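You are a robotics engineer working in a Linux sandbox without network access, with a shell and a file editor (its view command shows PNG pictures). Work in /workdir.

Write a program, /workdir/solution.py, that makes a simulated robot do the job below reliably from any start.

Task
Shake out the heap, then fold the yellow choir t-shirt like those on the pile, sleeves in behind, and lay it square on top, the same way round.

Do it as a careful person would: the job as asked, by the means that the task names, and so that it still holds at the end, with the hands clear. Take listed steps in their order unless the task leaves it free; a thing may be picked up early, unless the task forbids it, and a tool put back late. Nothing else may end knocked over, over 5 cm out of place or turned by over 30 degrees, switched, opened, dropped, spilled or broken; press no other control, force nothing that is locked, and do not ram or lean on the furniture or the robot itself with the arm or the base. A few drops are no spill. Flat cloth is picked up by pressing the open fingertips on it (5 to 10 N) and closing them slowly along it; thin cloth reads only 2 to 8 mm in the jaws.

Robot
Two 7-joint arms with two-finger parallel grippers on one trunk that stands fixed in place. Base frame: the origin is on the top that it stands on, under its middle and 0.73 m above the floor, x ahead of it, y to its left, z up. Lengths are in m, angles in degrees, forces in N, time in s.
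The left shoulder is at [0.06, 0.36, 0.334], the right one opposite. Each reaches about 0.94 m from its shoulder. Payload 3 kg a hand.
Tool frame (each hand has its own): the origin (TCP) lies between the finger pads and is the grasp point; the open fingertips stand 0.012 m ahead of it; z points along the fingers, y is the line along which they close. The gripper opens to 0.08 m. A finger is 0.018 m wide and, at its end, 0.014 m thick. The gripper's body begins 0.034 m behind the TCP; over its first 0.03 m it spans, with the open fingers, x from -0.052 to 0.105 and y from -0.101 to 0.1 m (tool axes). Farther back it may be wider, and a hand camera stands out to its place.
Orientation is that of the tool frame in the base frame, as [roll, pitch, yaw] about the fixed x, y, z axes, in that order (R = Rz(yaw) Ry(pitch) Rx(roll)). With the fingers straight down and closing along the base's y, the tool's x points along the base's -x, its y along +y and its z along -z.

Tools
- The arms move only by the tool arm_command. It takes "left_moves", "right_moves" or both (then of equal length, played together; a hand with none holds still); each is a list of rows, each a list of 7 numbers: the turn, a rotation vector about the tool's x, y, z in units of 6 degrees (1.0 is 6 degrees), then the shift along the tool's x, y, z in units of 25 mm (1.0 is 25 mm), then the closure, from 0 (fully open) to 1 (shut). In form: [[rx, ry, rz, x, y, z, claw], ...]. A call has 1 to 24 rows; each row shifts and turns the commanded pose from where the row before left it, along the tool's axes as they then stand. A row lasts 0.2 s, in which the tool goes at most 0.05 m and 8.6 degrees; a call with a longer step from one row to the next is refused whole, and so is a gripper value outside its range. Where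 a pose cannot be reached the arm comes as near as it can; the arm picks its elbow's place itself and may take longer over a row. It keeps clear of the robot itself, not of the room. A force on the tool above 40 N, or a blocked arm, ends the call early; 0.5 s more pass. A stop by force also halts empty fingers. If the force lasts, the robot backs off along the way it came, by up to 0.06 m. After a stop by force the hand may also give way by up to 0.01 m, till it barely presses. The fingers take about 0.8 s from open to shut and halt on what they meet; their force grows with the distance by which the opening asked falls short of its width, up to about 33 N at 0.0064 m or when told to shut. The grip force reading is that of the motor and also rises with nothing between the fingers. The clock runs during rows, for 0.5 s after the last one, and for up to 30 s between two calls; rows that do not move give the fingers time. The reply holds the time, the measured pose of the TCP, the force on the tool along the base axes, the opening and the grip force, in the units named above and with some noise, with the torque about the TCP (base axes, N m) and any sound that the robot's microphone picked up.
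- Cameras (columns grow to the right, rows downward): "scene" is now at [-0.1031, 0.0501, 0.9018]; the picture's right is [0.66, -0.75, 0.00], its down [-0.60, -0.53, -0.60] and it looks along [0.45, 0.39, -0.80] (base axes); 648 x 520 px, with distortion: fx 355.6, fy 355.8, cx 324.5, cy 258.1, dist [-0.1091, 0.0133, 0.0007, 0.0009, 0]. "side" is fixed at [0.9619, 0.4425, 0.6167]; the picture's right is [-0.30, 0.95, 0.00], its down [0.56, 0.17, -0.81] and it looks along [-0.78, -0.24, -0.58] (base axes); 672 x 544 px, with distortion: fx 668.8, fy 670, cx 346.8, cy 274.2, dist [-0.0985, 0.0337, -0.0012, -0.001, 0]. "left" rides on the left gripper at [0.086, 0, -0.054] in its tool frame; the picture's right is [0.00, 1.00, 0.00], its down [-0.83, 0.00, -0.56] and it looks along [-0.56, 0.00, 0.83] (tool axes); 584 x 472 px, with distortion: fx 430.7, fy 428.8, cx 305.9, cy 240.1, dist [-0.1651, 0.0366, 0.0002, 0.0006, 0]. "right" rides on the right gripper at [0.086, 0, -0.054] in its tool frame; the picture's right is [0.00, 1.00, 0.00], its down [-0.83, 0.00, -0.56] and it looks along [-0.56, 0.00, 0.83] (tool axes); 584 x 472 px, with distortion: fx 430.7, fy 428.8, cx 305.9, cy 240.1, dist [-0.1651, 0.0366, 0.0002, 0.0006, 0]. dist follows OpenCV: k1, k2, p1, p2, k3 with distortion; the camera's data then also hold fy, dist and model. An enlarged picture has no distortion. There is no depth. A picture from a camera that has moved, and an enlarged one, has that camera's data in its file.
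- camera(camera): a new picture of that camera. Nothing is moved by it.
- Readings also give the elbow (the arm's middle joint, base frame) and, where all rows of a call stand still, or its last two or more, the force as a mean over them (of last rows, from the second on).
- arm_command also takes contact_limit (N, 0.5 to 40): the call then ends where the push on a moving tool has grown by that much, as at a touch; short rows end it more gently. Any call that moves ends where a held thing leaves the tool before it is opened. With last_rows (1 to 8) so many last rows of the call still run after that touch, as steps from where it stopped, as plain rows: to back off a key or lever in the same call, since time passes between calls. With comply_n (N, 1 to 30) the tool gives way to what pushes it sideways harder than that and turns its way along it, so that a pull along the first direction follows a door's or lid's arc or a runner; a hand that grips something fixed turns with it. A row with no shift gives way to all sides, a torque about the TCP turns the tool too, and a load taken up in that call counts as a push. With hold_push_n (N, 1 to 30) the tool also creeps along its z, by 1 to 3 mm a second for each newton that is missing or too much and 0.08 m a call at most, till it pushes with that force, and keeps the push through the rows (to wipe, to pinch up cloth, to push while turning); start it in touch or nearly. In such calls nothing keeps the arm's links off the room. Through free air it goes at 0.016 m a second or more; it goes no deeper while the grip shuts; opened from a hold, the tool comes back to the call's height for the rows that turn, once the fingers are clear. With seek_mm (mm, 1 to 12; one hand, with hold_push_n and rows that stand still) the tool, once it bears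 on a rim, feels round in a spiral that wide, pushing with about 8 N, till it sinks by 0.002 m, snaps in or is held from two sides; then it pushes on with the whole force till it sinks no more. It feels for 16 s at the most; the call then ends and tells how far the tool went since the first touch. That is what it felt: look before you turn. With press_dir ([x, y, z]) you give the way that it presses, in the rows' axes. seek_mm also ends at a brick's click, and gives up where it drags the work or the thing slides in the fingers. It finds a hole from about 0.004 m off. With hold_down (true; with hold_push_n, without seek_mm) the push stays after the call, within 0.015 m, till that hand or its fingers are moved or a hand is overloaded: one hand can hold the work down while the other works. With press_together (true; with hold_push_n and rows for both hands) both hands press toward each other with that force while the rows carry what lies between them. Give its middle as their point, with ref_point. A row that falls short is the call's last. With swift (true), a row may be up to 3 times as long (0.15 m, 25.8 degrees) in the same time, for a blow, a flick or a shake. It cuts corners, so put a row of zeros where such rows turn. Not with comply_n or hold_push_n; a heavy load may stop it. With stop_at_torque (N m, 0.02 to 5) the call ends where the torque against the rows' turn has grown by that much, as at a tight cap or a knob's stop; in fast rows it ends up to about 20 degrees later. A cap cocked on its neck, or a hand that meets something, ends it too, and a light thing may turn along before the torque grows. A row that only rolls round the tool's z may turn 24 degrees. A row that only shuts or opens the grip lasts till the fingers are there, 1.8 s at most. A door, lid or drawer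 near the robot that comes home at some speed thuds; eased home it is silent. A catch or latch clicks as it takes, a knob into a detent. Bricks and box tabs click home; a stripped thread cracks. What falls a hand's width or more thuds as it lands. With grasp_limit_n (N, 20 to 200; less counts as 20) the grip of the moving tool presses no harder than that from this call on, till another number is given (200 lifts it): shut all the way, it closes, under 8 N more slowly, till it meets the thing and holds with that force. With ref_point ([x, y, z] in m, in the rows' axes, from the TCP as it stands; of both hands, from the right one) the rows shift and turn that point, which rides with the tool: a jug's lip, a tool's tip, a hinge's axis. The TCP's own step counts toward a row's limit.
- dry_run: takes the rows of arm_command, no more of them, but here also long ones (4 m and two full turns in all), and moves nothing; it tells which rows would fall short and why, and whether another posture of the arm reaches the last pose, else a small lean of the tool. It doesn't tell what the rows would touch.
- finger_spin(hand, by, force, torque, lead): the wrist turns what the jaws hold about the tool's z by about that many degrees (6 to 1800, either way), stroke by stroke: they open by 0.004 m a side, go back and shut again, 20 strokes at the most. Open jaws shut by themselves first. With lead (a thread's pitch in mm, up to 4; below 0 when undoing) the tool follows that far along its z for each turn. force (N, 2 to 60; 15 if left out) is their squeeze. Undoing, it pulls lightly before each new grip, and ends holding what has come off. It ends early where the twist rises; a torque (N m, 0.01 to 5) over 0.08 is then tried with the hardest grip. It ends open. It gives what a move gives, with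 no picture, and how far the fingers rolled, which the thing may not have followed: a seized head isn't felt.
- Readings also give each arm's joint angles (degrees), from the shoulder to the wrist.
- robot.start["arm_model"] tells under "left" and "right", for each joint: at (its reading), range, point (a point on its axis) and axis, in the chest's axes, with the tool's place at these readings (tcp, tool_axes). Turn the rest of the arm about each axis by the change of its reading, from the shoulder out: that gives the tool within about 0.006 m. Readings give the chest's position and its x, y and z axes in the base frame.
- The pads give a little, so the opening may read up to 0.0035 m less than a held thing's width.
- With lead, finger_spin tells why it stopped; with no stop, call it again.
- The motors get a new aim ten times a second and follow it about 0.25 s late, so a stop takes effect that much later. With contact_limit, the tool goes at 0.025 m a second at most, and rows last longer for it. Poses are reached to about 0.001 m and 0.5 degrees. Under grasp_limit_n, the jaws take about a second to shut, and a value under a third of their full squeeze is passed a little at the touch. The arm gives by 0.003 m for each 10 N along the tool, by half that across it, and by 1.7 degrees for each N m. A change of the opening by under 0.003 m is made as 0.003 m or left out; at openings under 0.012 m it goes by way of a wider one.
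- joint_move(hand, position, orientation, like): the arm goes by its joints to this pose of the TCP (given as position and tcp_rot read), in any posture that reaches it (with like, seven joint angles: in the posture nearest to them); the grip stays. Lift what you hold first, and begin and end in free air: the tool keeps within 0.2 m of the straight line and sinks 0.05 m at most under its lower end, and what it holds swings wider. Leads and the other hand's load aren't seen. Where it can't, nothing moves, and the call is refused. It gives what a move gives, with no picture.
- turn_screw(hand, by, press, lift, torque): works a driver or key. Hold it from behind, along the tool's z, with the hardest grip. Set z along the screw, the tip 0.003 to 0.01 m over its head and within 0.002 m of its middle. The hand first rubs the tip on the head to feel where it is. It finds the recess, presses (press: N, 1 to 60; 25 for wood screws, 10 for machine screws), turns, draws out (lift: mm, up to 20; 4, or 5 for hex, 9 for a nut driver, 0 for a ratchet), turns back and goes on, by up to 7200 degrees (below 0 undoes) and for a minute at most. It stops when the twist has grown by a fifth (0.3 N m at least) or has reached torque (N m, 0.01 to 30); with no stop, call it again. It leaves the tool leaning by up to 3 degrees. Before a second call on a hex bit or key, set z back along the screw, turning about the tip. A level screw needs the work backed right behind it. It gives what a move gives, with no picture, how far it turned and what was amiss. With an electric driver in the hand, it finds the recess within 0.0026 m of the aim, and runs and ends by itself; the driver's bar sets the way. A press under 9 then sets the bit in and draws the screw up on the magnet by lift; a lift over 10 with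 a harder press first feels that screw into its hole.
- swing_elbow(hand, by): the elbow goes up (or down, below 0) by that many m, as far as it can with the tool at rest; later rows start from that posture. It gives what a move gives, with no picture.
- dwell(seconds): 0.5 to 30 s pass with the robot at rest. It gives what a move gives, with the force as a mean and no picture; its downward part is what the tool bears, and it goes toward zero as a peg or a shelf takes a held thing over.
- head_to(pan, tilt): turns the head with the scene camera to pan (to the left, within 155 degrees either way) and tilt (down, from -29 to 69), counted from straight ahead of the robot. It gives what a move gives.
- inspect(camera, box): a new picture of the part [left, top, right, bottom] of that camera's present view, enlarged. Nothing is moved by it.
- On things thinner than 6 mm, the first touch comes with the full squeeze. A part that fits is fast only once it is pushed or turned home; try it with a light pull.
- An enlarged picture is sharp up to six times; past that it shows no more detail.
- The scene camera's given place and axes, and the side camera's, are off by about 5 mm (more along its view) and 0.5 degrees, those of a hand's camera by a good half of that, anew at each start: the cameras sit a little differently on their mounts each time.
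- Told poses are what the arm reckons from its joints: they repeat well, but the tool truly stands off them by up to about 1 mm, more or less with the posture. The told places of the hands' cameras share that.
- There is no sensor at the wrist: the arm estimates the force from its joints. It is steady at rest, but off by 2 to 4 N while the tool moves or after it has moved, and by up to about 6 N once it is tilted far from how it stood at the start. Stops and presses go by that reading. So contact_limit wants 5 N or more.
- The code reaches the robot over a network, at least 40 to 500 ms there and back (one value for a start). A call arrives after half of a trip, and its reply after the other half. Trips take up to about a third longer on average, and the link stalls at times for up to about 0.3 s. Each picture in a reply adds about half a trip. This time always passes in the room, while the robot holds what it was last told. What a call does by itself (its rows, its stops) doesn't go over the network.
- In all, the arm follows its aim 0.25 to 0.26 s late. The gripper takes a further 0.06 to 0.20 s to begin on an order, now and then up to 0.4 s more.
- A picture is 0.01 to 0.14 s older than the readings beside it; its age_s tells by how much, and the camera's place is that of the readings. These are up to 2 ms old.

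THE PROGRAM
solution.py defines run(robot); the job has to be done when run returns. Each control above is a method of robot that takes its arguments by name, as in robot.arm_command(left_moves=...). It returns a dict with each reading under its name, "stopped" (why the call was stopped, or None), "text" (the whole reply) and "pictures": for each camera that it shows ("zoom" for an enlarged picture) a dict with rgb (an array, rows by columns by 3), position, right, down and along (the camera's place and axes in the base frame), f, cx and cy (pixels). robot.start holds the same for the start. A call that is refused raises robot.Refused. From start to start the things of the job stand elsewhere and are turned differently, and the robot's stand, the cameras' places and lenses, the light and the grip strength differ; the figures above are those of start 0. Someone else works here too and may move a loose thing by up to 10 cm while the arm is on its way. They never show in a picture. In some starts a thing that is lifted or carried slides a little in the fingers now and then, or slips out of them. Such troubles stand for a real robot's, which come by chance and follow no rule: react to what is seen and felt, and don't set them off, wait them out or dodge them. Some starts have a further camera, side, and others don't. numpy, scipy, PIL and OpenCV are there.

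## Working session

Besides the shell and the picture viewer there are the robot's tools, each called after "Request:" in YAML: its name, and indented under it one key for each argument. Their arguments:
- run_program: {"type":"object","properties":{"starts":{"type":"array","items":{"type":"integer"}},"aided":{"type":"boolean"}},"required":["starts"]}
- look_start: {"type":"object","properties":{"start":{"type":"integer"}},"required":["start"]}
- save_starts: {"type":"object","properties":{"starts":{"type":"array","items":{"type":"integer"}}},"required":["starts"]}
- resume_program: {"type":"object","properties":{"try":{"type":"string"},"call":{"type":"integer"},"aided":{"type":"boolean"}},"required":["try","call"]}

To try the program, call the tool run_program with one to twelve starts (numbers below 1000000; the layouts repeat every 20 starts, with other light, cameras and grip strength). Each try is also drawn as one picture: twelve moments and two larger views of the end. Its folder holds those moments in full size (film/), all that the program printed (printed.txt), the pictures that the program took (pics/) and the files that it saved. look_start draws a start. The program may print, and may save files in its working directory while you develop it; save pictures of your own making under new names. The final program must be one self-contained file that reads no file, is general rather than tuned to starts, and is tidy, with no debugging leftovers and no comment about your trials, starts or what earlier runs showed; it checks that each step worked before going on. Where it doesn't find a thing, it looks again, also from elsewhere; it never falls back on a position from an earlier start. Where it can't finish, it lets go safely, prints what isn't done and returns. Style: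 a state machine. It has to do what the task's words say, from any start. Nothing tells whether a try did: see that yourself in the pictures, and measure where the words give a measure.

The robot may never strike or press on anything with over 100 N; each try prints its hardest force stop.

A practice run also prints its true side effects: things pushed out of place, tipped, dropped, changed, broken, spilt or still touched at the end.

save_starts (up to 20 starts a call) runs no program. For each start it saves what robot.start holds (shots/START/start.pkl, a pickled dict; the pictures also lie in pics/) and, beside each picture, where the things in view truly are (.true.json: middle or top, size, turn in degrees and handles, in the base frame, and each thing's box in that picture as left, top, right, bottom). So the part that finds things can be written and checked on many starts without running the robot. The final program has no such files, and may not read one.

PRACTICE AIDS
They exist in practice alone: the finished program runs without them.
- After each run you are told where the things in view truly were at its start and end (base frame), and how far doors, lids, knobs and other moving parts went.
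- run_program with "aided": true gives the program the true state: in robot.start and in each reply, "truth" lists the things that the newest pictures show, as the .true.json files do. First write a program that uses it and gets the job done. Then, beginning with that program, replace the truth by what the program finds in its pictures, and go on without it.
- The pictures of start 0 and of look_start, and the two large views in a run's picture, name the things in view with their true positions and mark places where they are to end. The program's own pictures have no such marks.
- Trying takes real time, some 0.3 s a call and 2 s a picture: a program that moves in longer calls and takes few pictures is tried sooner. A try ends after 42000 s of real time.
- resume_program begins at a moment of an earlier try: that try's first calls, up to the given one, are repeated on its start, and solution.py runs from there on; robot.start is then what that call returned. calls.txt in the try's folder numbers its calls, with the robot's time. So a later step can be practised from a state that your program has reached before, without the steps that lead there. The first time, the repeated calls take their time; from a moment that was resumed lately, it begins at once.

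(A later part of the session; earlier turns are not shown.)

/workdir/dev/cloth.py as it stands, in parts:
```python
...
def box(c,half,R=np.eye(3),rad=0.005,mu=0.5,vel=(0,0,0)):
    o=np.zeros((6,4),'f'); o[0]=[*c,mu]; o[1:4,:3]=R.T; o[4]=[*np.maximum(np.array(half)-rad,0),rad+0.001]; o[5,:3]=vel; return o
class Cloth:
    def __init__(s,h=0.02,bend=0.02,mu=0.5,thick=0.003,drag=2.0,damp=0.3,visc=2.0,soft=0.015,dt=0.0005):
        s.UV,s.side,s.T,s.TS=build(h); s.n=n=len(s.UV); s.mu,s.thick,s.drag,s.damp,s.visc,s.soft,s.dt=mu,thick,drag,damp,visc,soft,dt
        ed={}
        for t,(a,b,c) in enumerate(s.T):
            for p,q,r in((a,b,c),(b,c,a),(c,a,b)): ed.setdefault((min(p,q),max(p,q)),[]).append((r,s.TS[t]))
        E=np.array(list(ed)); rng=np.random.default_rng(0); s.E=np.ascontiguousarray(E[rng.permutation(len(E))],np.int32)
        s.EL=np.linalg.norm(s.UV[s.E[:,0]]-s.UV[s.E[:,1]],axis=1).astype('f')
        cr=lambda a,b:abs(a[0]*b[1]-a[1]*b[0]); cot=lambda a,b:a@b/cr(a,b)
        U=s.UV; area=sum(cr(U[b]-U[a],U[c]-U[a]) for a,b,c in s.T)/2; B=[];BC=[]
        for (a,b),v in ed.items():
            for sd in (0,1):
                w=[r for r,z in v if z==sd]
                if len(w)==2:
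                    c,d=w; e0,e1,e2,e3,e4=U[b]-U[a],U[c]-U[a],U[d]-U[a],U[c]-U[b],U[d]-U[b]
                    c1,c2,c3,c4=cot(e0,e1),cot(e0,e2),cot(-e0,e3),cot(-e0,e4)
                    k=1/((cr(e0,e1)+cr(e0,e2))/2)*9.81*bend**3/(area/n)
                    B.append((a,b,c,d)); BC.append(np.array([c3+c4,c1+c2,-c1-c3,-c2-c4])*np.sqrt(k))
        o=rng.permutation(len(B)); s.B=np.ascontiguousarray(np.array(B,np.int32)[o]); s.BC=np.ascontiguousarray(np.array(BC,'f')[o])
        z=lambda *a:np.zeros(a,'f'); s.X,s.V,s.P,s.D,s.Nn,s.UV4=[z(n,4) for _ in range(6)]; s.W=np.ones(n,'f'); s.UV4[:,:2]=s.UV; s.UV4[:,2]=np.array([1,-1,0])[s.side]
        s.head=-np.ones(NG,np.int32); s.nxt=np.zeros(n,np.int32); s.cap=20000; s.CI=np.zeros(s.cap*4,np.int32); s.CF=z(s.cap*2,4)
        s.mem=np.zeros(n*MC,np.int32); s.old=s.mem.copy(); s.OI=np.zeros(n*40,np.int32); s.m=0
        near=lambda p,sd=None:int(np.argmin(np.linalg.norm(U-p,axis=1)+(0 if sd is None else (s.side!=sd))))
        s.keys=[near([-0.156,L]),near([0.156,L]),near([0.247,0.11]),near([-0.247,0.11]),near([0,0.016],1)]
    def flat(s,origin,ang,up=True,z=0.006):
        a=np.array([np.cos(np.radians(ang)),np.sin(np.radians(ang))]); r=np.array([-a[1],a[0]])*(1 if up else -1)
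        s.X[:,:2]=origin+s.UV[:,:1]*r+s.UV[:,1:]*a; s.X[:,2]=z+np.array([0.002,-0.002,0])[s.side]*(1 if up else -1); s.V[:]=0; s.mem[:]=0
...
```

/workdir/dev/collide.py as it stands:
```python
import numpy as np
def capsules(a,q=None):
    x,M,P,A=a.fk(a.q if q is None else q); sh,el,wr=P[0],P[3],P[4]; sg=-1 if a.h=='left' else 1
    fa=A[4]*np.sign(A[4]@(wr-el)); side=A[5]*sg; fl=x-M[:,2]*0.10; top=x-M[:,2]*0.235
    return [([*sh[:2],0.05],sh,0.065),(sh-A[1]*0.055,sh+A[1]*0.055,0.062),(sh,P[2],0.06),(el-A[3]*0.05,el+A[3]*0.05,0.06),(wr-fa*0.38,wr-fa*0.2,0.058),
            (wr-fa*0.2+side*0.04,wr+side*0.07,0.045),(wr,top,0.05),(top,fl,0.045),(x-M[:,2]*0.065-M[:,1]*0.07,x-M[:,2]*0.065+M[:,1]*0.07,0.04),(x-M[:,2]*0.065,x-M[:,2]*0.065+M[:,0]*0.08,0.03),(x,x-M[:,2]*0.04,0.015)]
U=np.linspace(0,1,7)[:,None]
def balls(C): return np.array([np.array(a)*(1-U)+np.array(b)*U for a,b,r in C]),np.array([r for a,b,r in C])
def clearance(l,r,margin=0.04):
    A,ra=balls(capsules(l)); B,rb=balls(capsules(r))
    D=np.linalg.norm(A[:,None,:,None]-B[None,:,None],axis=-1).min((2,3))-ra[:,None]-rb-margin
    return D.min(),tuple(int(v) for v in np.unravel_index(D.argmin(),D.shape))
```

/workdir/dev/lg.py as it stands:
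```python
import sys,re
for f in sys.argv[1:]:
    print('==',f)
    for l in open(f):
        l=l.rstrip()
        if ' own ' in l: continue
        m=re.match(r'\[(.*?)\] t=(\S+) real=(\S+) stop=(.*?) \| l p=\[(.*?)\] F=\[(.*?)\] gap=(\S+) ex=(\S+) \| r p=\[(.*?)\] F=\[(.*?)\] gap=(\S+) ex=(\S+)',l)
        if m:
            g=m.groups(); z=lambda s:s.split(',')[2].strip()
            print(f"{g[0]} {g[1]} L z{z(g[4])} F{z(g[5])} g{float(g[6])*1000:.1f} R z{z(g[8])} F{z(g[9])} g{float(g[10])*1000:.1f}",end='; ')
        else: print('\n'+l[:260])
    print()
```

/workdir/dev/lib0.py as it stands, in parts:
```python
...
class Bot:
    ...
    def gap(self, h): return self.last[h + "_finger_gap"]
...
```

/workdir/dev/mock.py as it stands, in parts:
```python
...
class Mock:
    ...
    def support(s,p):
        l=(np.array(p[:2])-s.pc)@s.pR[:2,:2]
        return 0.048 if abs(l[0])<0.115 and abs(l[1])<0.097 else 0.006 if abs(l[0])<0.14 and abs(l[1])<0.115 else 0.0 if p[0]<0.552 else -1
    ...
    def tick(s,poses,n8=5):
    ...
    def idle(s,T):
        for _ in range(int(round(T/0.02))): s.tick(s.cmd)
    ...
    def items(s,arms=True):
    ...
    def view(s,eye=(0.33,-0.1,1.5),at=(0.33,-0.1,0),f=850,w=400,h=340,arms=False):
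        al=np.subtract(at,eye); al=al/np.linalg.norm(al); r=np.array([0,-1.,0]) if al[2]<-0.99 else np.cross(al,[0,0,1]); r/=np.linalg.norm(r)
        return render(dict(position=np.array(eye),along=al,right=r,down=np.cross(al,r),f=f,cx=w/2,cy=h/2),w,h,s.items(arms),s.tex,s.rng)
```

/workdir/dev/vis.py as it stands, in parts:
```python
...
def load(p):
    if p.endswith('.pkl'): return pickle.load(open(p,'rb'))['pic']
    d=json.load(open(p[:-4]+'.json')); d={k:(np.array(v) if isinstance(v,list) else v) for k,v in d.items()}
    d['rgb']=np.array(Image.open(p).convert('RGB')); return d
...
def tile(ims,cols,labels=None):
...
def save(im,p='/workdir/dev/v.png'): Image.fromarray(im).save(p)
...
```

View /workdir/dev/v.png

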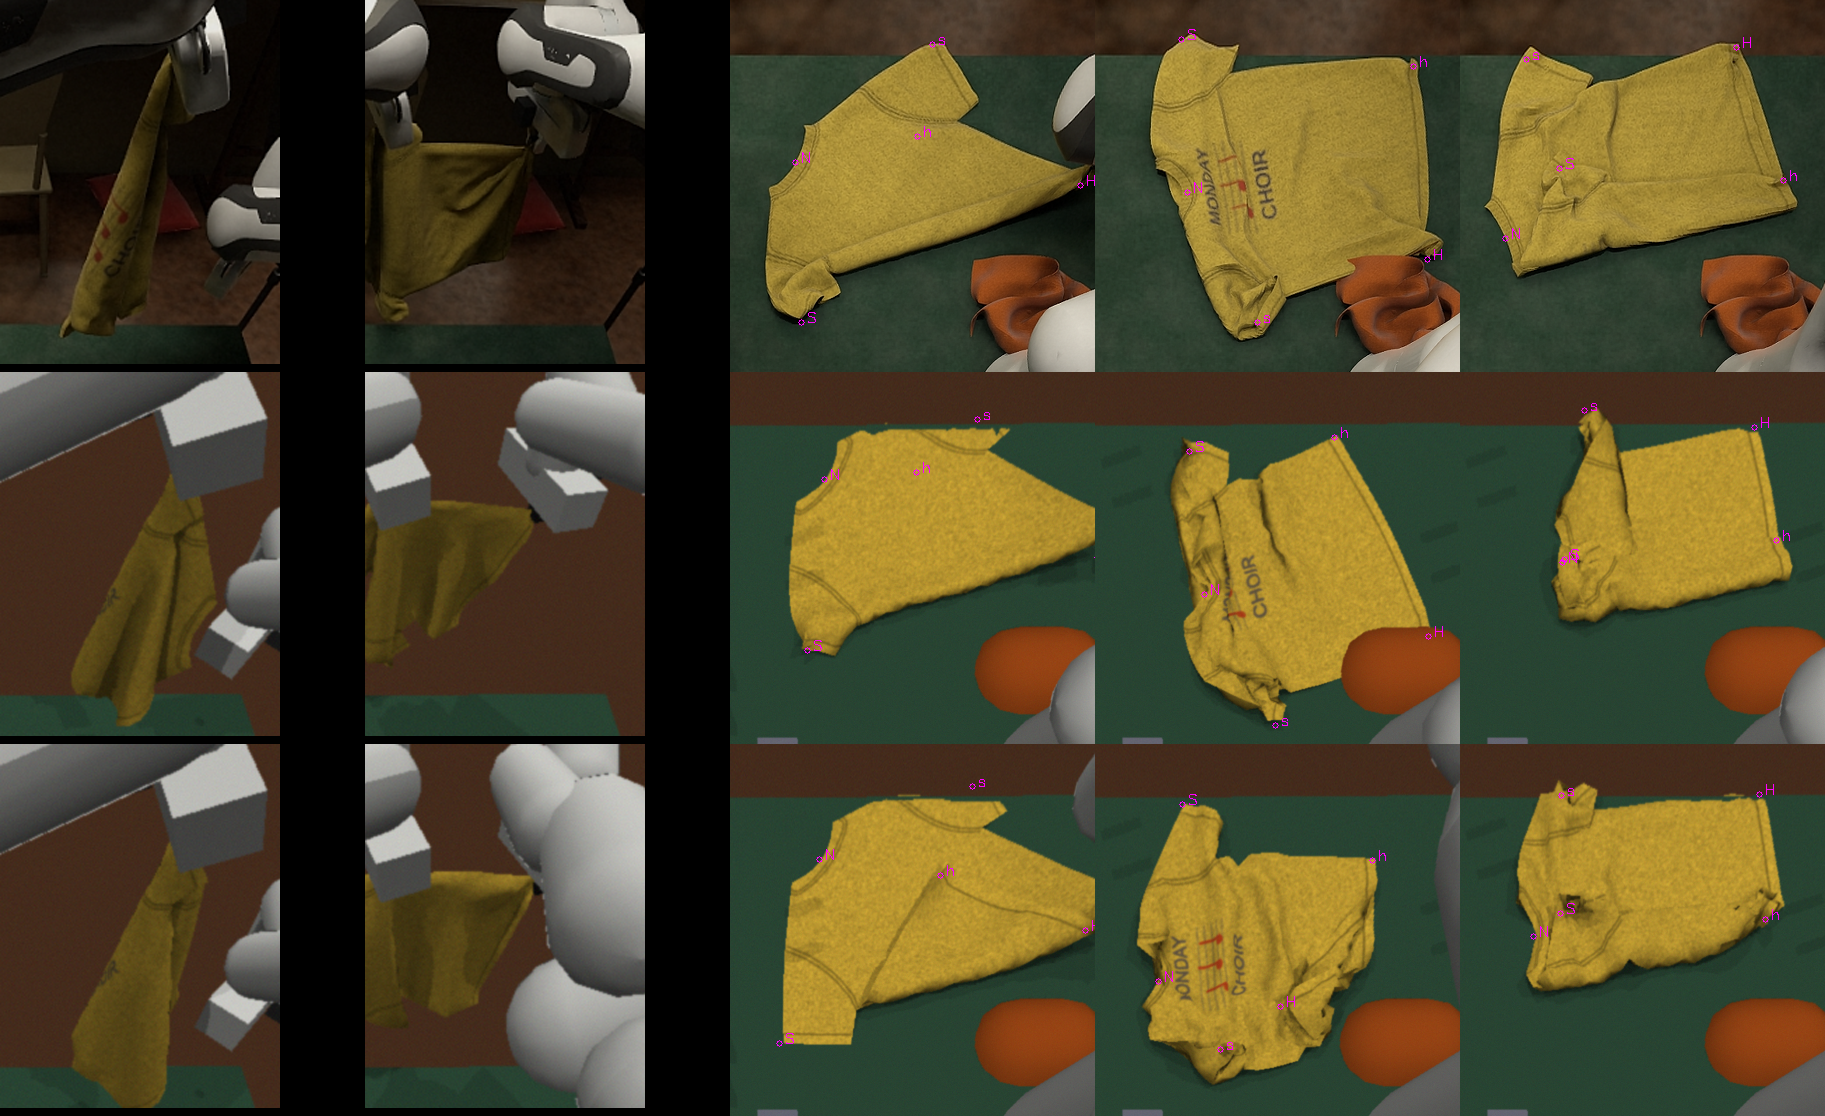

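```bash
cd /workdir/dev; sed -i 's/bend=0.02,mu=0.5/bend=0.015,mu=0.6/' cloth.py; cat > free.py <<'E'
import sys,time,os; os.environ['OPENBLAS_NUM_THREADS']='1'; sys.path.insert(0,'/workdir/dev')
from mock import *
from vis import *
from multiprocessing import Pool
Z=np.array([0,0,1.]); HS=('left','right')
def v3(p,z): return np.array([p[0],p[1],z],float)
def unit(v): return np.asarray(v,float)/np.linalg.norm(v)
def dn(d):
    y=unit(v3(d,0)); return np.stack([np.cross(y,-Z),y,-Z],1)
class Free(Mock):
    def __init__(s,n=0,wide=False,**k):
        super().__init__(n,ik=False,**k); s.ims=[]; s.labs=[]
        for h,y in zip(HS,(0.5,-0.7)): s.cmd[h]=[np.array([0.4,y,0.4]),dn([1,0])]; s.pose[h]=list(s.cmd[h])
        if wide: s.OB=s.OB[:2]+[box([0,0,-0.05],[2,2,0.05],rad=0.012,mu=s.OB[-1][0,3])]; f=s.support; s.support=lambda p:max(f(p),0)
    def go(s,speed=0.2,T=None,**G):
        G={h:(g if isinstance(g,list) else [g]) for h,g in G.items()}; sm={h:list(v) for h,v in s.cmd.items()}
        def follow():
            for h in sm: sm[h]=[sm[h][0]+(s.cmd[h][0]-sm[h][0])*0.22,sm[h][1]@Rot.from_rotvec(Rot.from_matrix(sm[h][1].T@s.cmd[h][1]).as_rotvec()*0.22).as_matrix()]
            s.tick(sm)
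        for k in range(max(map(len,G.values()))):
            a={h:list(s.cmd[h]) for h in G}; b={}
            for h,g in G.items():
                w=g[min(k,len(g)-1)]; b[h]=(np.array(w[0],float),w[1]) if isinstance(w,tuple) else (np.array(w,float),a[h][1])
            rv={h:Rot.from_matrix(a[h][1].T@b[h][1]).as_rotvec() for h in G}
            n=max(2,int((T or max(max(np.linalg.norm(b[h][0]-a[h][0])/speed,np.linalg.norm(rv[h])/0.7) for h in G))/0.02))
            for j in range(1,n+1):
                for h in G: s.cmd[h]=[a[h][0]+(b[h][0]-a[h][0])*j/n,a[h][1]@Rot.from_rotvec(rv[h]*j/n).as_matrix()]
                follow()
        for _ in range(20): follow()
    def pinch(s,op=0.03,**G):
        for h,(p,d) in G.items():
            s.cmd[h]=[v3(p,s.support(p)+0.013),dn(d) if np.ndim(d)==1 else d]; s.pose[h]=list(s.cmd[h]); s.gap[h]=s.want[h]=op
        s.idle(0.04)
        for k in range(1,11):
            for h in G: s.want[h]=op*(1-k/10)
            s.idle(0.06)
        s.idle(0.1); return all(s.gap[h]>0.001 for h in G)
    def drop(s,*hs):
        hs=hs or HS
        for h in hs: s.want[h]=0.035
        s.idle(0.5)
        for h in hs: s.cmd[h]=[np.array([0.4,0.9 if h=='left' else -0.9,0.6]),s.cmd[h][1]]; s.pose[h]=list(s.cmd[h])
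        s.idle(0.4)
    def mat(s,u,v):
        c=s.c; d=np.linalg.norm(c.UV-[u,v],axis=1); k=np.argsort(d)[:8]; w=1/(d[k]+0.004)
        A=np.c_[c.UV[k]-[u,v],np.ones(8)]*w[:,None]; return np.linalg.lstsq(A,c.X[k,:3]*w[:,None],rcond=None)[0][2]
    def snap(s,lab='',side=None,at=None,f=850):
        X=s.c.X[:,:3]; at=(X.max(0)+X.min(0))/2 if at is None else np.array(at)
        s.ims.append(s.view(at+(np.array([0,0,1.5]) if side is None else unit(side)*1.5),at,f=f,w=300,h=300)); s.labs.append(lab)
    def score(s):
        l=(s.c.X[:,:2]-s.pc)@s.pR[:2,:2]; lo,hi=l.min(0),l.max(0); col=(s.mat(0,0.02)[:2]-s.pc)@s.pR[:2,:2]
        return 'L%d W%d e%d,%d,%d,%d c%d h%d'%tuple(np.round(1000*np.r_[hi-lo,lo+[0.1145,0.0945],hi-[0.1145,0.0945],col[1],s.c.X[:,2].max()-0.048]))
def runall(fn,args,out='/workdir/dev/v.png'):
    t=time.time()
    with Pool(2) as p: R=p.starmap(fn,[(a,) for a in args],1)
    n=max(len(r[0]) for r in R); ims=[];labs=[]
    for i,l in R: ims+=i+[i[0]*0]*(n-len(i)); labs+=l+['']*(n-len(i))
    save(tile(ims,n,labs),out); print('took',round(time.time()-t))
E
cat > /tmp/m/f1.py <<'E'
import sys; sys.path.insert(0,'/workdir/dev')
from free import *
def trial(V):
    s=Free(0,heap=False,wide=True,**V.get('k',{})); O=np.array([0.35,-0.05]); s.c.flat(O,-90,up=False); s.idle(0.3)
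    at=lambda u,v,z=0:np.array([O[0]+u,O[1]-v,z]); w=0.09
    for sg in(-1,1):
        (us,vs),(uh,vh)=V['s'],(0.148,0.405)
        s.pinch(left=(at(sg*us,vs),V['d'](sg)),right=(at(sg*uh,vh),[1,0]))
        arc=lambda u,v,th:at(sg*(w+(u-w)*np.cos(np.radians(th))),v,0.018+(u-w)*np.sin(np.radians(th))*V.get('hi',0.8))
        s.go(speed=0.12,left=[arc(us,vs,t) for t in range(30,181,30)],right=[arc(uh,vh,t) for t in range(30,181,30)]); s.drop(); s.snap('side',at=at(0,0.2))
    s.pinch(left=(at(-0.078,0.405),[0,1]),right=(at(0.078,0.405),[0,1]))
    arc=lambda u,th:at(u,0.225+0.18*np.cos(np.radians(th)),0.02+0.18*np.sin(np.radians(th))*0.7)
    s.go(speed=0.15,left=[arc(-0.078,t) for t in range(30,181,30)],right=[arc(0.078,t) for t in range(30,181,30)]); s.drop(); s.snap('half',at=at(0,0.2))
    v=O[1]-s.c.X[:,1].min()-0.012; U=V['U']; hs=HS[:len(U)]
    s.pinch(**{h:(at(u,v),[0,1]) for h,u in zip(hs,U)})
    s.go(**{h:[at(u,v-0.06,0.13),at(u,v-0.14,0.26),at(u,v-0.14,0.32)] for h,u in zip(hs,U)}); s.snap('hang',side=[0.6,-1,0.3])
    P=lambda a,u,z:v3(s.pc+s.pR[:2,:2]@[a,u],z); R=dn(s.pR[:2,0])
    s.go(**{h:[(P(-0.105,-u,0.33),R),P(-0.105,-u,0.28),P(-0.02,-u,0.24),P(0.06,-u,0.16),P(0.10,-u,0.075)] for h,u in zip(hs,U)}); s.drop(); s.snap(s.score(),f=1400,at=v3(s.pc,0.05))
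    s.snap('',side=[0.3,-1,0.5],f=1400)
    return s.ims,s.labs
E_=lambda sg:[sg*0.5,0.87]
def e(sg): return [sg*0.5,0.87]
def x(sg): return [1,0]
runall(trial,[dict(s=(0.232,0.112),d=x,U=[-0.07,0.07]),dict(s=(0.185,0.085),d=e,U=[0]),dict(s=(0.14,0.057),d=e,U=[-0.07,0.07],hi=1.5),
  dict(s=(0.185,0.085),d=e,U=[-0.07,0.07],k=dict(layers='top')),dict(s=(0.232,0.112),d=e,U=[0],k=dict(bend=0.02,layers='top')),dict(s=(0.205,0.097),d=e,U=[-0.07,0.07],k=dict(bend=0.012))])
E
cd /tmp/m; python f1.py
```

```text
took 38
```

View /workdir/dev/v.png

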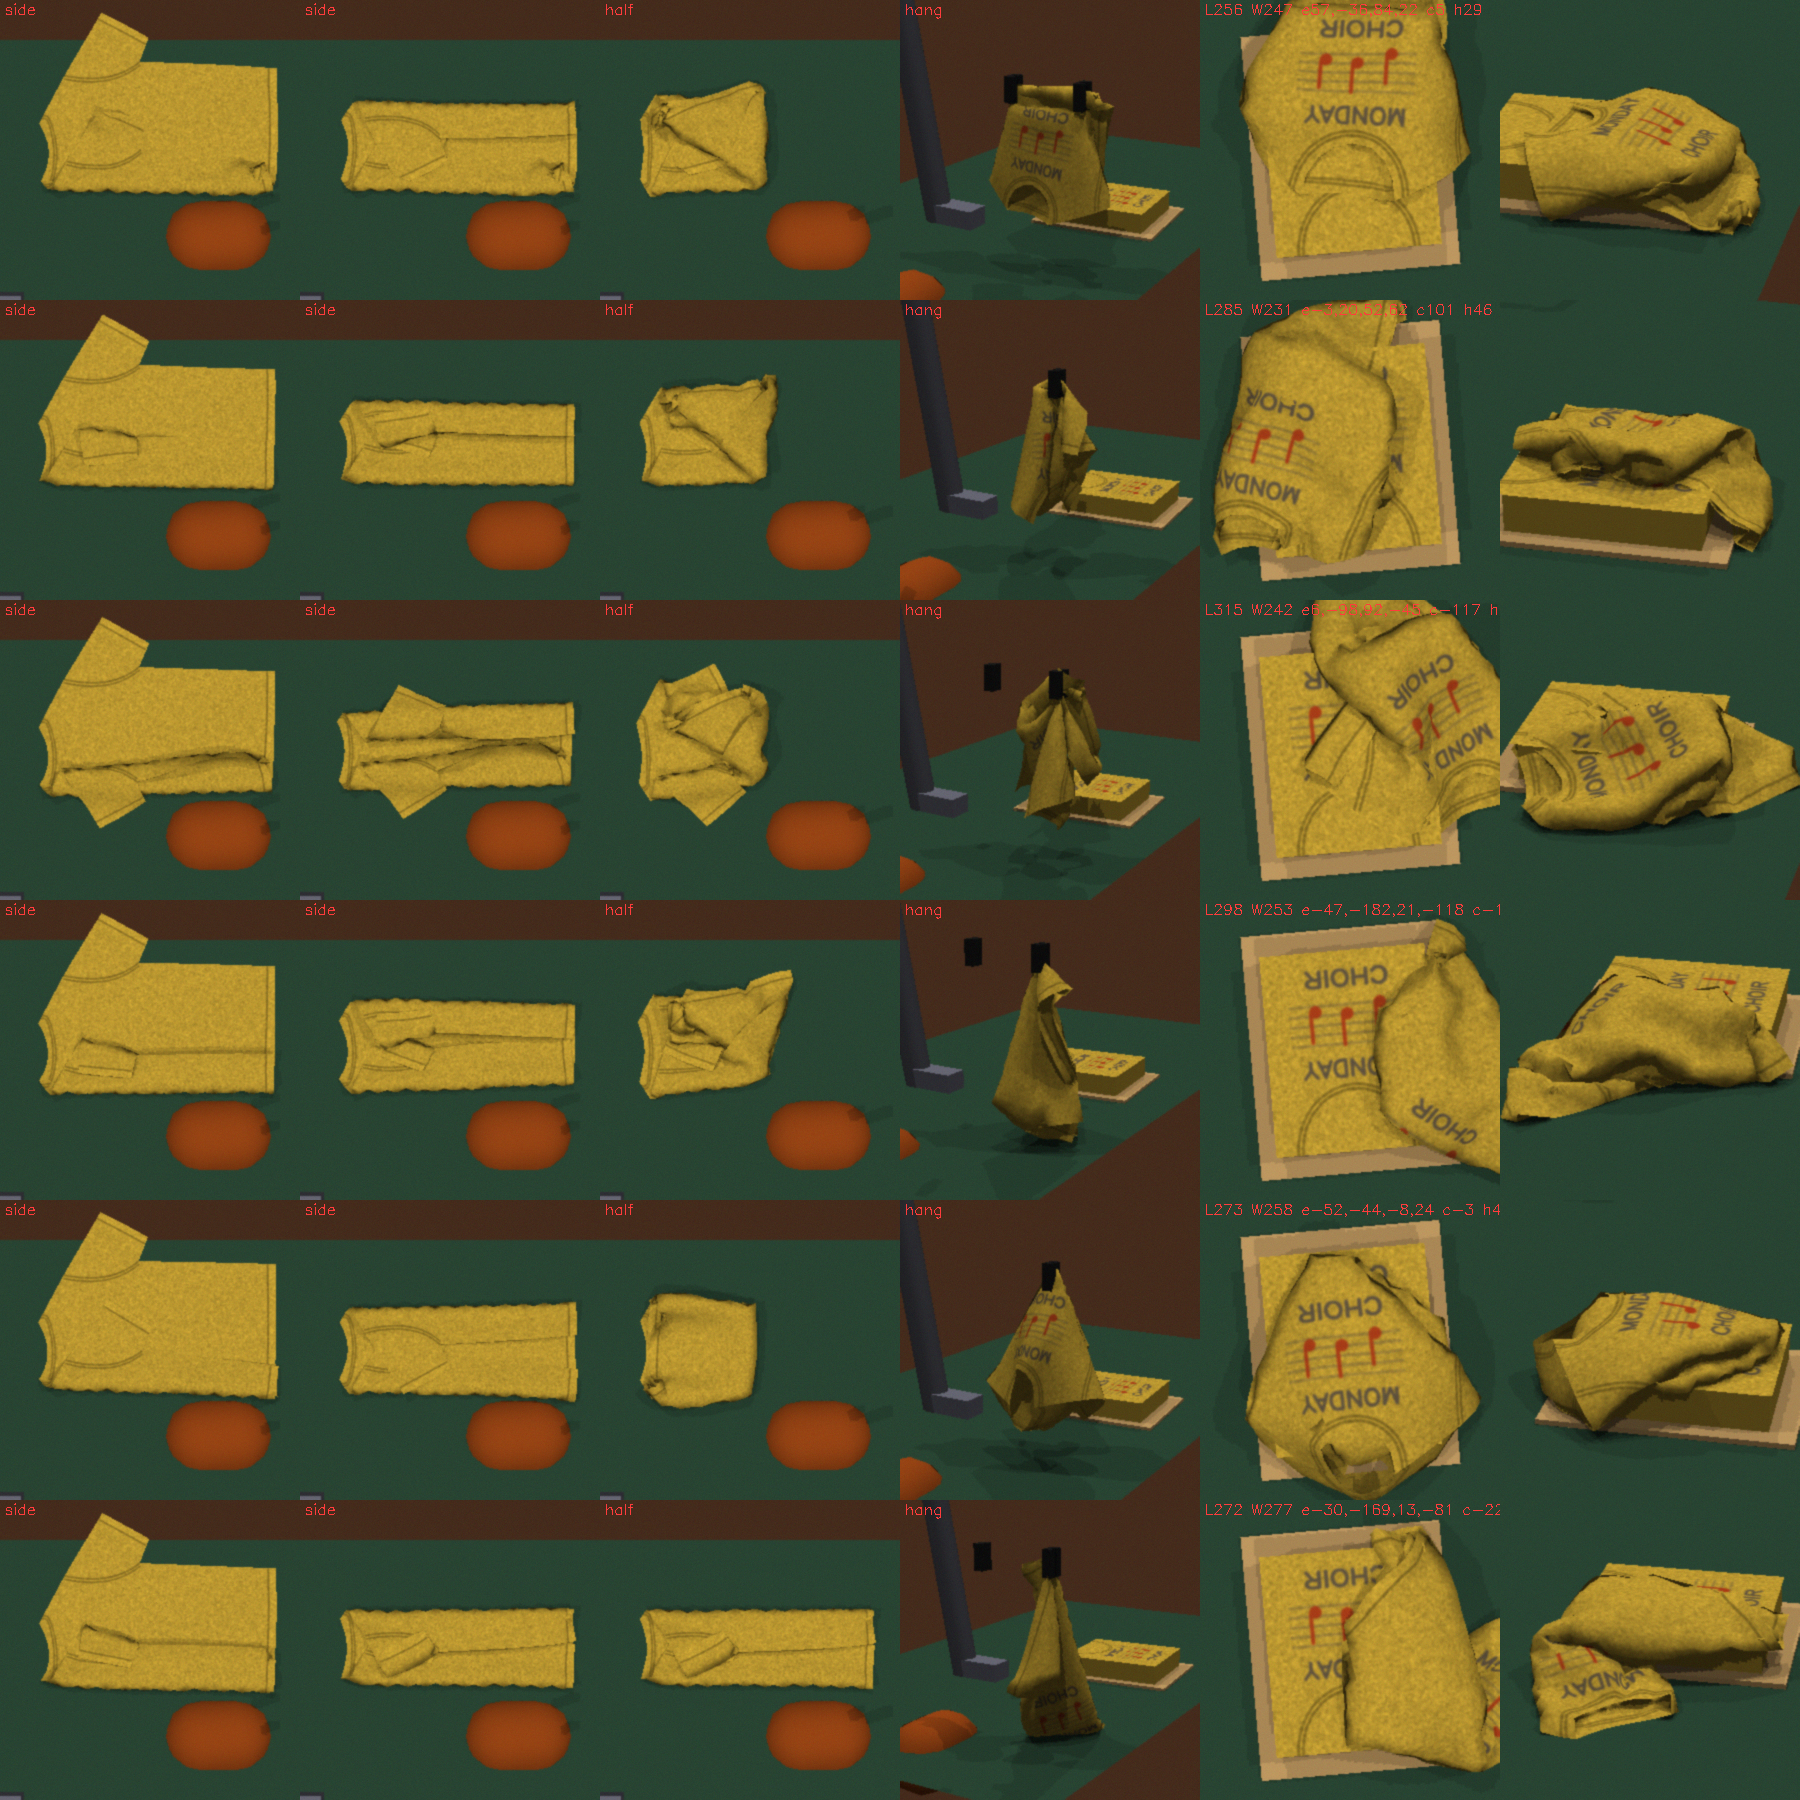

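```bash
cd /workdir/dev; python lg.py ../runs/005_start[12368]/log.txt | cut -c1-700; python lg.py ../runs/004_start*/log.txt | cut -c1-600; cat ../runs/005_start0/printed.txt | tail -20
```

```text
== ../runs/005_start1/log.txt

{'open': 0.025, 'z': 0.013, 'n': 3, 'pin': False, 'inn': 0.016}
g1 touch 8.0 L z0.0206 F1.7 g49.6 R z0.25 F0.4 g56.2; g1 shut 16.8 L z0.0164 F5.7 g5.2 R z0.25 F0.5 g56.2; shaken 23.3 L z0.6591 F-1.6 g5.2 R z0.2499 F0.9 g56.2; 
hang 0.482 0
laid 27.5 L z0.2151 F-0.5 g5.2 R z0.2497 F0.9 g56.2; g2 touch 31.1 L z0.2153 F-0.3 g5.2 R z0.0161 F7.9 g25.2; g2 shut 33.8 L z0.2152 F-0.3 g5.2 R z0.0164 F8.1 g2.2; g2 up 35.4 L z0.2152 F-0.2 g5.2 R z0.0632 F0.3 g2.2; diag 38.8 L z0.4176 F-0.9 g5.2 R z0.4205 F0.2 g1.9; dragged 47.3 L z0.1986 F-0.9 g47.4 R z0.0709 F1.3 g1.9; 
sleeve 3
g3 touch 52.1 L z0.0169 F8.3 g24.4 R z0.0714 F0.1 g1.9; g3 shut 59.1 L z0.0158 F6.2 g0.0 R z0.0714 F-0.1 g1.9; g3 up 60.7 L z0.0622 F-0.4 g0.0 R z0.0713 F-0.1 g1.9; 
== ../runs/005_start2/log.txt

{'open': 0.045, 'z': 0.013, 'n': 5, 'pin': False, 'inn': 0.008}
g1 touch 8.0 L z0.0202 F2.1 g49.7 R z0.2503 F0.7 g55.6; g1 shut 13.2 L z0.0167 F9.8 g3.9 R z0.2502 F0.8 g55.6; shaken 19.7 L z0.658 F0.1 g3.8 R z0.2502 F0.7 g55.6; 
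hang 0.465 0
laid 23.7 L z0.2067 F0.0 g3.8 R z0.25 F1.6 g55.6; g2 touch 27.8 L z0.2072 F1.6 g3.8 R z0.0187 F18.4 g44.0; g2 shut 30.9 L z0.2071 F1.5 g3.8 R z0.0198 F11.3 g5.5; g2 up 32.4 L z0.2071 F0.5 g3.8 R z0.0663 F-0.2 g5.5; diag 35.8 L z0.4181 F0.9 g3.8 R z0.4202 F0.1 g5.3; dragged 44.8 L z0.1972 F-0.3 g47.7 R z0.0707 F0.9 g5.3; 
sleeve 3

   short left [0.358, -0.455, 0.14] [0.335, -0.249, 0.159] 21.149 ['left hand out of reach, approached as far as the arm can: row 4 (row 4: the arm would meet the other arm; short by 0.015 m and 2.0 degrees)']

   short left [0.358, -0.455, 0.013] [0.342, -0.226, 0.034] 21.149 []
g3 touch 48.9 L z0.0344 F-0.1 g44.8 R z0.0708 F0.4 g5.3; 
   short left [0.356, -0.453, 0.011] [0.341, -0.224, 0.032] 21.143 []
g3 shut 51.5 L z0.0325 F-0.4 g2.5 R z0.0708 F0.3 g5.3; 
   short left [0.356, -0.453, 0.061] [0.337, -0.232, 0.082] 21.149 []
g3 up 52.8 L z0.0815 F-0.2 g2.5 R z0.0708 F0.5 g5.3; 
   short left [0.575, -0.039, 0.48] [0.487, -0.039, 0.436] 15.409 ['stopped in row 11 (left hand): the held thing left the tool; the commanded pose is now the measured one']

   short right [0.646, -0.304, 0.4] [0.491, -0.357, 0.324] 3.803 ['stopped in row 11 (left hand): the held thing left the tool; the commanded pose is now the measured one']

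STOPPED stopped in row 11 (left hand): the held thing left the tool; the commanded pose is now the measured one
a up 55.7 L z0.4358 F0.3 g0.0 R z0.3241 F-1.0 g4.9; a dragged 62.9 L z0.0743 F-2.1 g0.0 R z0.0402 F3.9 g4.9; flat1 68.0 L z0.2488 F1.3 g44.2 R z0.1992 F-0.3 g44.0; 
   short left [0.281, -0.334, 0.14] [0.312, -0.185, 0.169] 0.786 ['left hand out of reach, approached as far as the arm can: row 5 (row 5: the arm would meet the other arm; short by 0.059 m and 0.0 degrees)']

   short right [0.326, -0.416, 0.14] [0.341, -0.444, 0.149] 1.233 ['left hand out of reach, approached as far as the arm can: row 5 (row 5: the arm would meet the other arm; short by 0.059 m and 0.0 degrees)']

   short left [0.281, -0.334, 0.013] [0.313, -0.184, 0.042] 0.622 []

   short right [0.326, -0.416, 0.013] [0.343, -0.444, 0.022] 1.186 []
g4 touch 73.0 L z0.042 F0.5 g44.2 R z0.0221 F1.0 g44.0; 
   short left [0.282, -0.336, 0.011] [0.313, -0.187, 0.04] 0.622 []

   short right [0.327, -0.419, 0.011] [0.343, -0.447, 0.02] 1.231 []
g4 shut 75.8 L z0.0401 F-0.3 g0.0 R z0.0204 F1.2 g0.0; 
   short left [0.282, -0.336, 0.061] [0.313, -0.187, 0.09] 0.642 []

   short right [0.327, -0.419, 0.061] [0.342, -0.446, 0.07] 1.231 []
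g4 up 77.4 L z0.0898 F-1.8 g0.0 R z0.0702 F0.3 g0.0; 
== ../runs/005_start3/log.txt

{'open': 0.03, 'z': 0.013, 'n': 4, 'pin': True, 'inn': 0.004}
g1 touch 8.1 L z0.0196 F0.2 g49.9 R z0.2498 F-3.0 g55.0; g1 shut 16.5 L z0.0163 F6.7 g6.7 R z0.2498 F-3.0 g55.0; shaken 22.7 L z0.6587 F-0.9 g6.4 R z0.2496 F-0.8 g55.0; 
hang 0.371 3

   short left [0.4, -0.003, 0.167] [0.397, -0.253, 0.438] 17.735 ['left hand out of reach, approached as far as the arm can: row 6 (row 6: the arm would meet the other arm; short by 0.029 m and 1.0 degrees)']
laid 24.7 L z0.4384 F0.2 g6.4 R z0.2496 F-0.5 g55.0; g2 touch 30.0 L z0.4391 F0.5 g6.1 R z0.0127 F-1.9 g30.1; 
   short right [0.461, -0.336, 0.011] [0.447, -0.334, 0.013] 0.104 ['stopped in row 2 (right hand): the force on the tool passed its limit at 40 N (the readings are from after the stop); the commanded pose is now the measured one']

STOPPED stopped in row 2 (right hand): the force on the tool passed its limit at 40 N (the readings are from after the stop); the commanded pose is now the measured one
g2 shut 30.9 L z0.4392 F0.9 g6.1 R z0.0128 F-2.0 g21.1; g2 up 32.1 L z0.4391 F0.1 g6.1 R z0.0625 F-3.4 g0.0; 
== ../runs/005_start6/log.txt

{'open': 0.045, 'z': 0.013, 'n': 5, 'pin': True, 'inn': 0.004}
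g1 touch 8.9 L z0.0207 F-0.2 g50.5 R z0.2501 F0.2 g55.9; g1 shut 12.4 L z0.0157 F7.2 g5.3 R z0.2501 F0.2 g55.9; shaken 18.7 L z0.6586 F-0.8 g5.3 R z0.2497 F0.0 g55.9; 
hang 0.389 3

   short left [0.4, 0.01, 0.175] [0.401, -0.257, 0.436] 17.677 ['left hand out of reach, approached as far as the arm can: row 6 (row 6: the arm would meet the other arm; short by 0.01 m and 0.0 degrees)']
laid 20.7 L z0.4365 F-0.9 g5.3 R z0.2496 F0.1 g55.9; 
== ../runs/005_start8/log.txt

{'open': 0.04, 'z': 0.013, 'n': 2, 'pin': False, 'inn': 0.016}
g1 touch 8.0 L z0.0202 F0.2 g50.2 R z0.2494 F-0.6 g55.1; g1 shut 15.6 L z0.0156 F7.2 g7.3 R z0.2494 F-0.6 g55.1; shaken 21.7 L z0.656 F-1.9 g6.9 R z0.2496 F0.0 g55.1; 
hang 0.388 3

   short left [0.4, 0.009, 0.175] [0.4, -0.256, 0.445] 17.944 ['left hand out of reach, approached as far as the arm can: row 6 (row 6: the arm would meet the other arm; short by 0.024 m and 1.0 degrees)']
laid 23.6 L z0.4452 F-0.2 g6.9 R z0.2495 F-0.1 g55.1; g2 touch 29.2 L z0.4452 F-1.8 g5.3 R z0.0125 F2.8 g39.9; g2 shut 30.8 L z0.4452 F-1.8 g5.3 R z0.0126 F5.6 g0.0; g2 up 31.9 L z0.4451 F-1.5 g5.3 R z0.0604 F0.8 g0.0; 
== ../runs/004_start0/log.txt

{'mode': 'push', 'open': 0.05, 'pair': 'sleeve'}
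G1 8.4 L z0.0584 F0.3 g4.1 R z0.3006 F0.0 g55.1; shaken 14.1 L z0.679 F1.5 g3.8 R z0.3006 F1.3 g55.1; 
hang 0.356
laid 18.5 L z0.2137 F-0.1 g3.8 R z0.1995 F0.6 g55.1; 
tip [0.428, -0.077] [0.024, -1.0]
touch 23.6 L z0.2137 F-1.0 g3.8 R z0.0197 F9.4 g48.9; pinched 31.4 L z0.2137 F-1.0 g3.8 R z0.0209 F6.7 g7.3; lifted 32.5 L z0.2136 F-0.9 g3.8 R z0.0965 F-3.0 g7.0; shaken 39.3 L z0.3001 F0.5 g57.5 R z0.7403 F-0.9 g3.5; 
hang 0.436
laid 43.9 L z0.2498 F0.9 g57.5 R z0.1963 F-1.0 g3.2; 
tip [0.464, -0.061] [0.034, 0.999]
touch 49.5 L z0.0167 F1.9 g48.6 R z0.1966 F-1.5 g3.2; pinched 58.0 L z0.0146 F5.8 g5.9 R z0.1966 F-1.2 g3.2; lifted 59.2 L z0.0963 F-0.2 g5.7 R z0.1966 F-1.3 g3.2; spread 62.5 L z0.4509 F0.5 g4.3 R z0.4507 F-0.3 g3.2; shaken 65.2 L z0.4507 F-0.2 g4.3 R z0.45 F-1.0 g3.2; dragged 69.9 L z0.0995 F1.7 g4.3 R z0.1003 F0.5 g3.2; 
held {'left': 2, 'right': 0}
end 75.2 L z0.3004 F1.8 g56.4 R z0.2993 F-1.9 g56.4; 
== ../runs/004_start1/log.txt

{'mode': 'pos', 'open': 0.07, 'z': 0.011, 'n': 6, 'pair': 'hem'}
G1 8.5 L z0.0579 F0.4 g4.1 R z0.3004 F0.7 g55.1; shaken 14.3 L z0.6822 F-1.8 g4.1 R z0.3001 F0.6 g55.1; 
hang 0.38
laid 18.9 L z0.2268 F-0.4 g4.1 R z0.2 F1.7 g55.1; 
tip [0.366, -0.103] [-0.427, -0.904]
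touch 23.6 L z0.2273 F-0.1 g4.1 R z0.0134 F8.8 g68.8; pinched 26.6 L z0.2273 F0.0 g4.1 R z0.0136 F14.2 g8.1; lifted 27.7 L z0.2272 F-1.4 g4.1 R z0.0947 F-0.3 g7.8; shaken 34.7 L z0.3001 F-0.4 g57.3 R z0.7396 F0.4 g7.8; 
hang 0.424
laid 39.3 L z0.2501 F-0.3 g57.3 R z0.1912 F0.6 g7.4; 
tip [0.483, -0.053] [0.294, 0.956]
touch 45.0 L z0.0137 F7.7 g68.4 R z0.1909 F0.4 g7.4; pinched 52.9 L z0.0134 F11.3 g4.4 R z0.1909 F0.3 g7.4; lifted 54.0 L z0.0948 F-1.4 g4.1 R z0.1908 F0.3 g7.4; spread 57.4 L z0.45 F-1.1 g4.1 R z0.4505 F-1.0 g7.4; shaken 60.2 L z0.45 F-0.6 g4.1 R z0.4508 F0.7 g7.4; dragged 65.0 L z0.1006 F-0.4 g4.1 R z0.0994 F-0.3 g7.4; 
held {'left': 2, 'right': 1}
end 70.1 L z0.2991 F-0.7 g56.2 R z0.3008 F-0.4 g55.5; 
== ../runs/004_start2/log.txt

{'mode': 'pos', 'open': 0.05, 'z': 0.011, 'n': 6, 'pair': 'sleeve'}
G1 11.7 L z0.0574 F1.5 g5.7 R z0.3002 F1.4 g55.6; shaken 17.1 L z0.6798 F-0.9 g5.5 R z0.3003 F1.0 g55.6; 
hang 0.412
laid 22.0 L z0.1728 F-1.8 g4.1 R z0.2 F0.9 g55.6; 
tip [0.406, -0.223] [0.079, -0.997]
touch 26.9 L z0.1728 F-2.2 g4.1 R z0.0156 F38.3 g50.0; pinched 27.9 L z0.1728 F-0.2 g4.1 R z0.0167 F4.9 g30.0; lifted 29.5 L z0.1728 F-0.2 g4.1 R z0.099 F-1.4 g0.0; 
missed

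== ../runs/004_start3/log.txt

{'mode': 'pos', 'open': 0.03, 'z': 0.011, 'n': 4, 'pair': 'sleeve'}
G1 11.7 L z0.0584 F-0.7 g8.3 R z0.3001 F-1.3 g55.0; shaken 17.1 L z0.6794 F0.3 g8.0 R z0.3002 F-0.9 g55.0; 
hang 0.304
laid 21.2 L z0.1811 F0.4 g8.0 R z0.2001 F-1.3 g55.0; 
tip [0.38, -0.106] [0.125, -0.992]
touch 26.4 L z0.1814 F-0.2 g8.0 R z0.0177 F24.1 g29.4; pinched 27.4 L z0.1815 F1.1 g8.0 R z0.0192 F4.7 g13.8; lifted 28.9 L z0.1815 F1.2 g8.0 R z0.0976 F-1.1 g0.0; 
missed

== ../runs/004_start6/log.txt

{'mode': 'push', 'open': 0.03, 'pair': 'hem'}
G1 11.7 L z0.058 F0.5 g6.8 R z0.3003 F0.0 g55.9; shaken 17.2 L z0.6814 F-2.0 g6.8 R z0.3006 F0.4 g55.9; 
hang 0.332
laid 22.3 L z0.2001 F0.0 g6.8 R z0.1998 F-1.1 g55.9; 
tip [0.455, -0.032] [0.374, -0.927]
touch 28.7 L z0.2001 F-0.2 g6.8 R z0.0176 F3.5 g28.9; pinched 36.2 L z0.2001 F-0.1 g6.8 R z0.0168 F7.4 g6.8; lifted 37.3 L z0.2001 F-0.5 g6.8 R z0.097 F-0.2 g6.5; shaken 42.1 L z0.1991 F0.1 g63.5 R z0.4332 F0.5 g0.0; 
lost

== ../runs/004_start8/log.txt

{'mode': 'pos', 'open': 0.04, 'z': 0.012, 'n': 2, 'pair': 'hem'}
G1 11.7 L z0.0584 F-0.2 g7.3 R z0.2993 F0.3 g55.1; shaken 16.9 L z0.6787 F-0.6 g6.9 R z0.2994 F-0.4 g55.1; 
hang 0.308
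laid 20.9 L z0.1844 F-1.5 g6.9 R z0.2007 F-0.5 g55.1; 
tip [0.402, -0.101] [0.014, -1.0]
touch 25.3 L z0.1847 F-1.8 g6.9 R z0.0176 F13.6 g39.6; pinched 27.4 L z0.1847 F-1.5 g6.9 R z0.0189 F3.6 g5.9; lifted 28.6 L z0.1846 F-2.1 g6.9 R z0.0981 F-0.7 g5.9; shaken 34.9 L z0.3004 F-1.1 g57.1 R z0.7401 F0.3 g3.6; 
hang 0.464
laid 39.1 L z0.2502 F-2.3 g57.1 R z0.2091 F-0.1 g3.6; 
tip [0.484, -0.041] [0.307, 0.952]
touch 44.1 L z0.0147 F2.0 g38.9 R z0.2092 F-0.1 g3.6; pinched 46.3 L z0.0143 F11.4 g5.0 R z0.2092 F-0.1 g3.6; lifted 47.3 L z0.094 F-2.7 g4.3 R z0.2091 F-0.1 g3.6; spread 50.2 L z0.4525 F-1.2 g4.3 R z0.4502 F-0.2 g3.6; shaken 52.5 L z0.4523 F-2.6 g4.3 R z0.4504 F-0.5 g3.6; dragged 56.8 L z0.1005 F-0.3 g4.3 R z0.0993 F0.2 g3.6; 
held {'left': 1, 'right': 3}
end 62.3 L z0.2999 F-1.6 g55.8 R z0.3008 F0.1 g55.8; 
```

```bash
cd /workdir/dev; python - <<'E'
from vis import *
import glob
F=sorted(glob.glob('/workdir/runs/005_start[12368]/g[2-5]*.pkl'))+['/workdir/runs/005_start0/g5_right.pkl']+sorted(glob.glob('/workdir/runs/004_start[018]/p0*.pkl'))
ims=[];L=[]
for f in F:
    D=pickle.load(open(f,'rb')); h='left' if 'left' in f else 'right'
    im=D['pic']['rgb'].astype(float); ims.append(((im/255)**0.7*255).astype(np.uint8)); L.append(f[14:]+' %.1f'%(1000*D['read'][h+'_finger_gap']))
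save(tile(ims,3,L))
E
```

```text
(no output)
```

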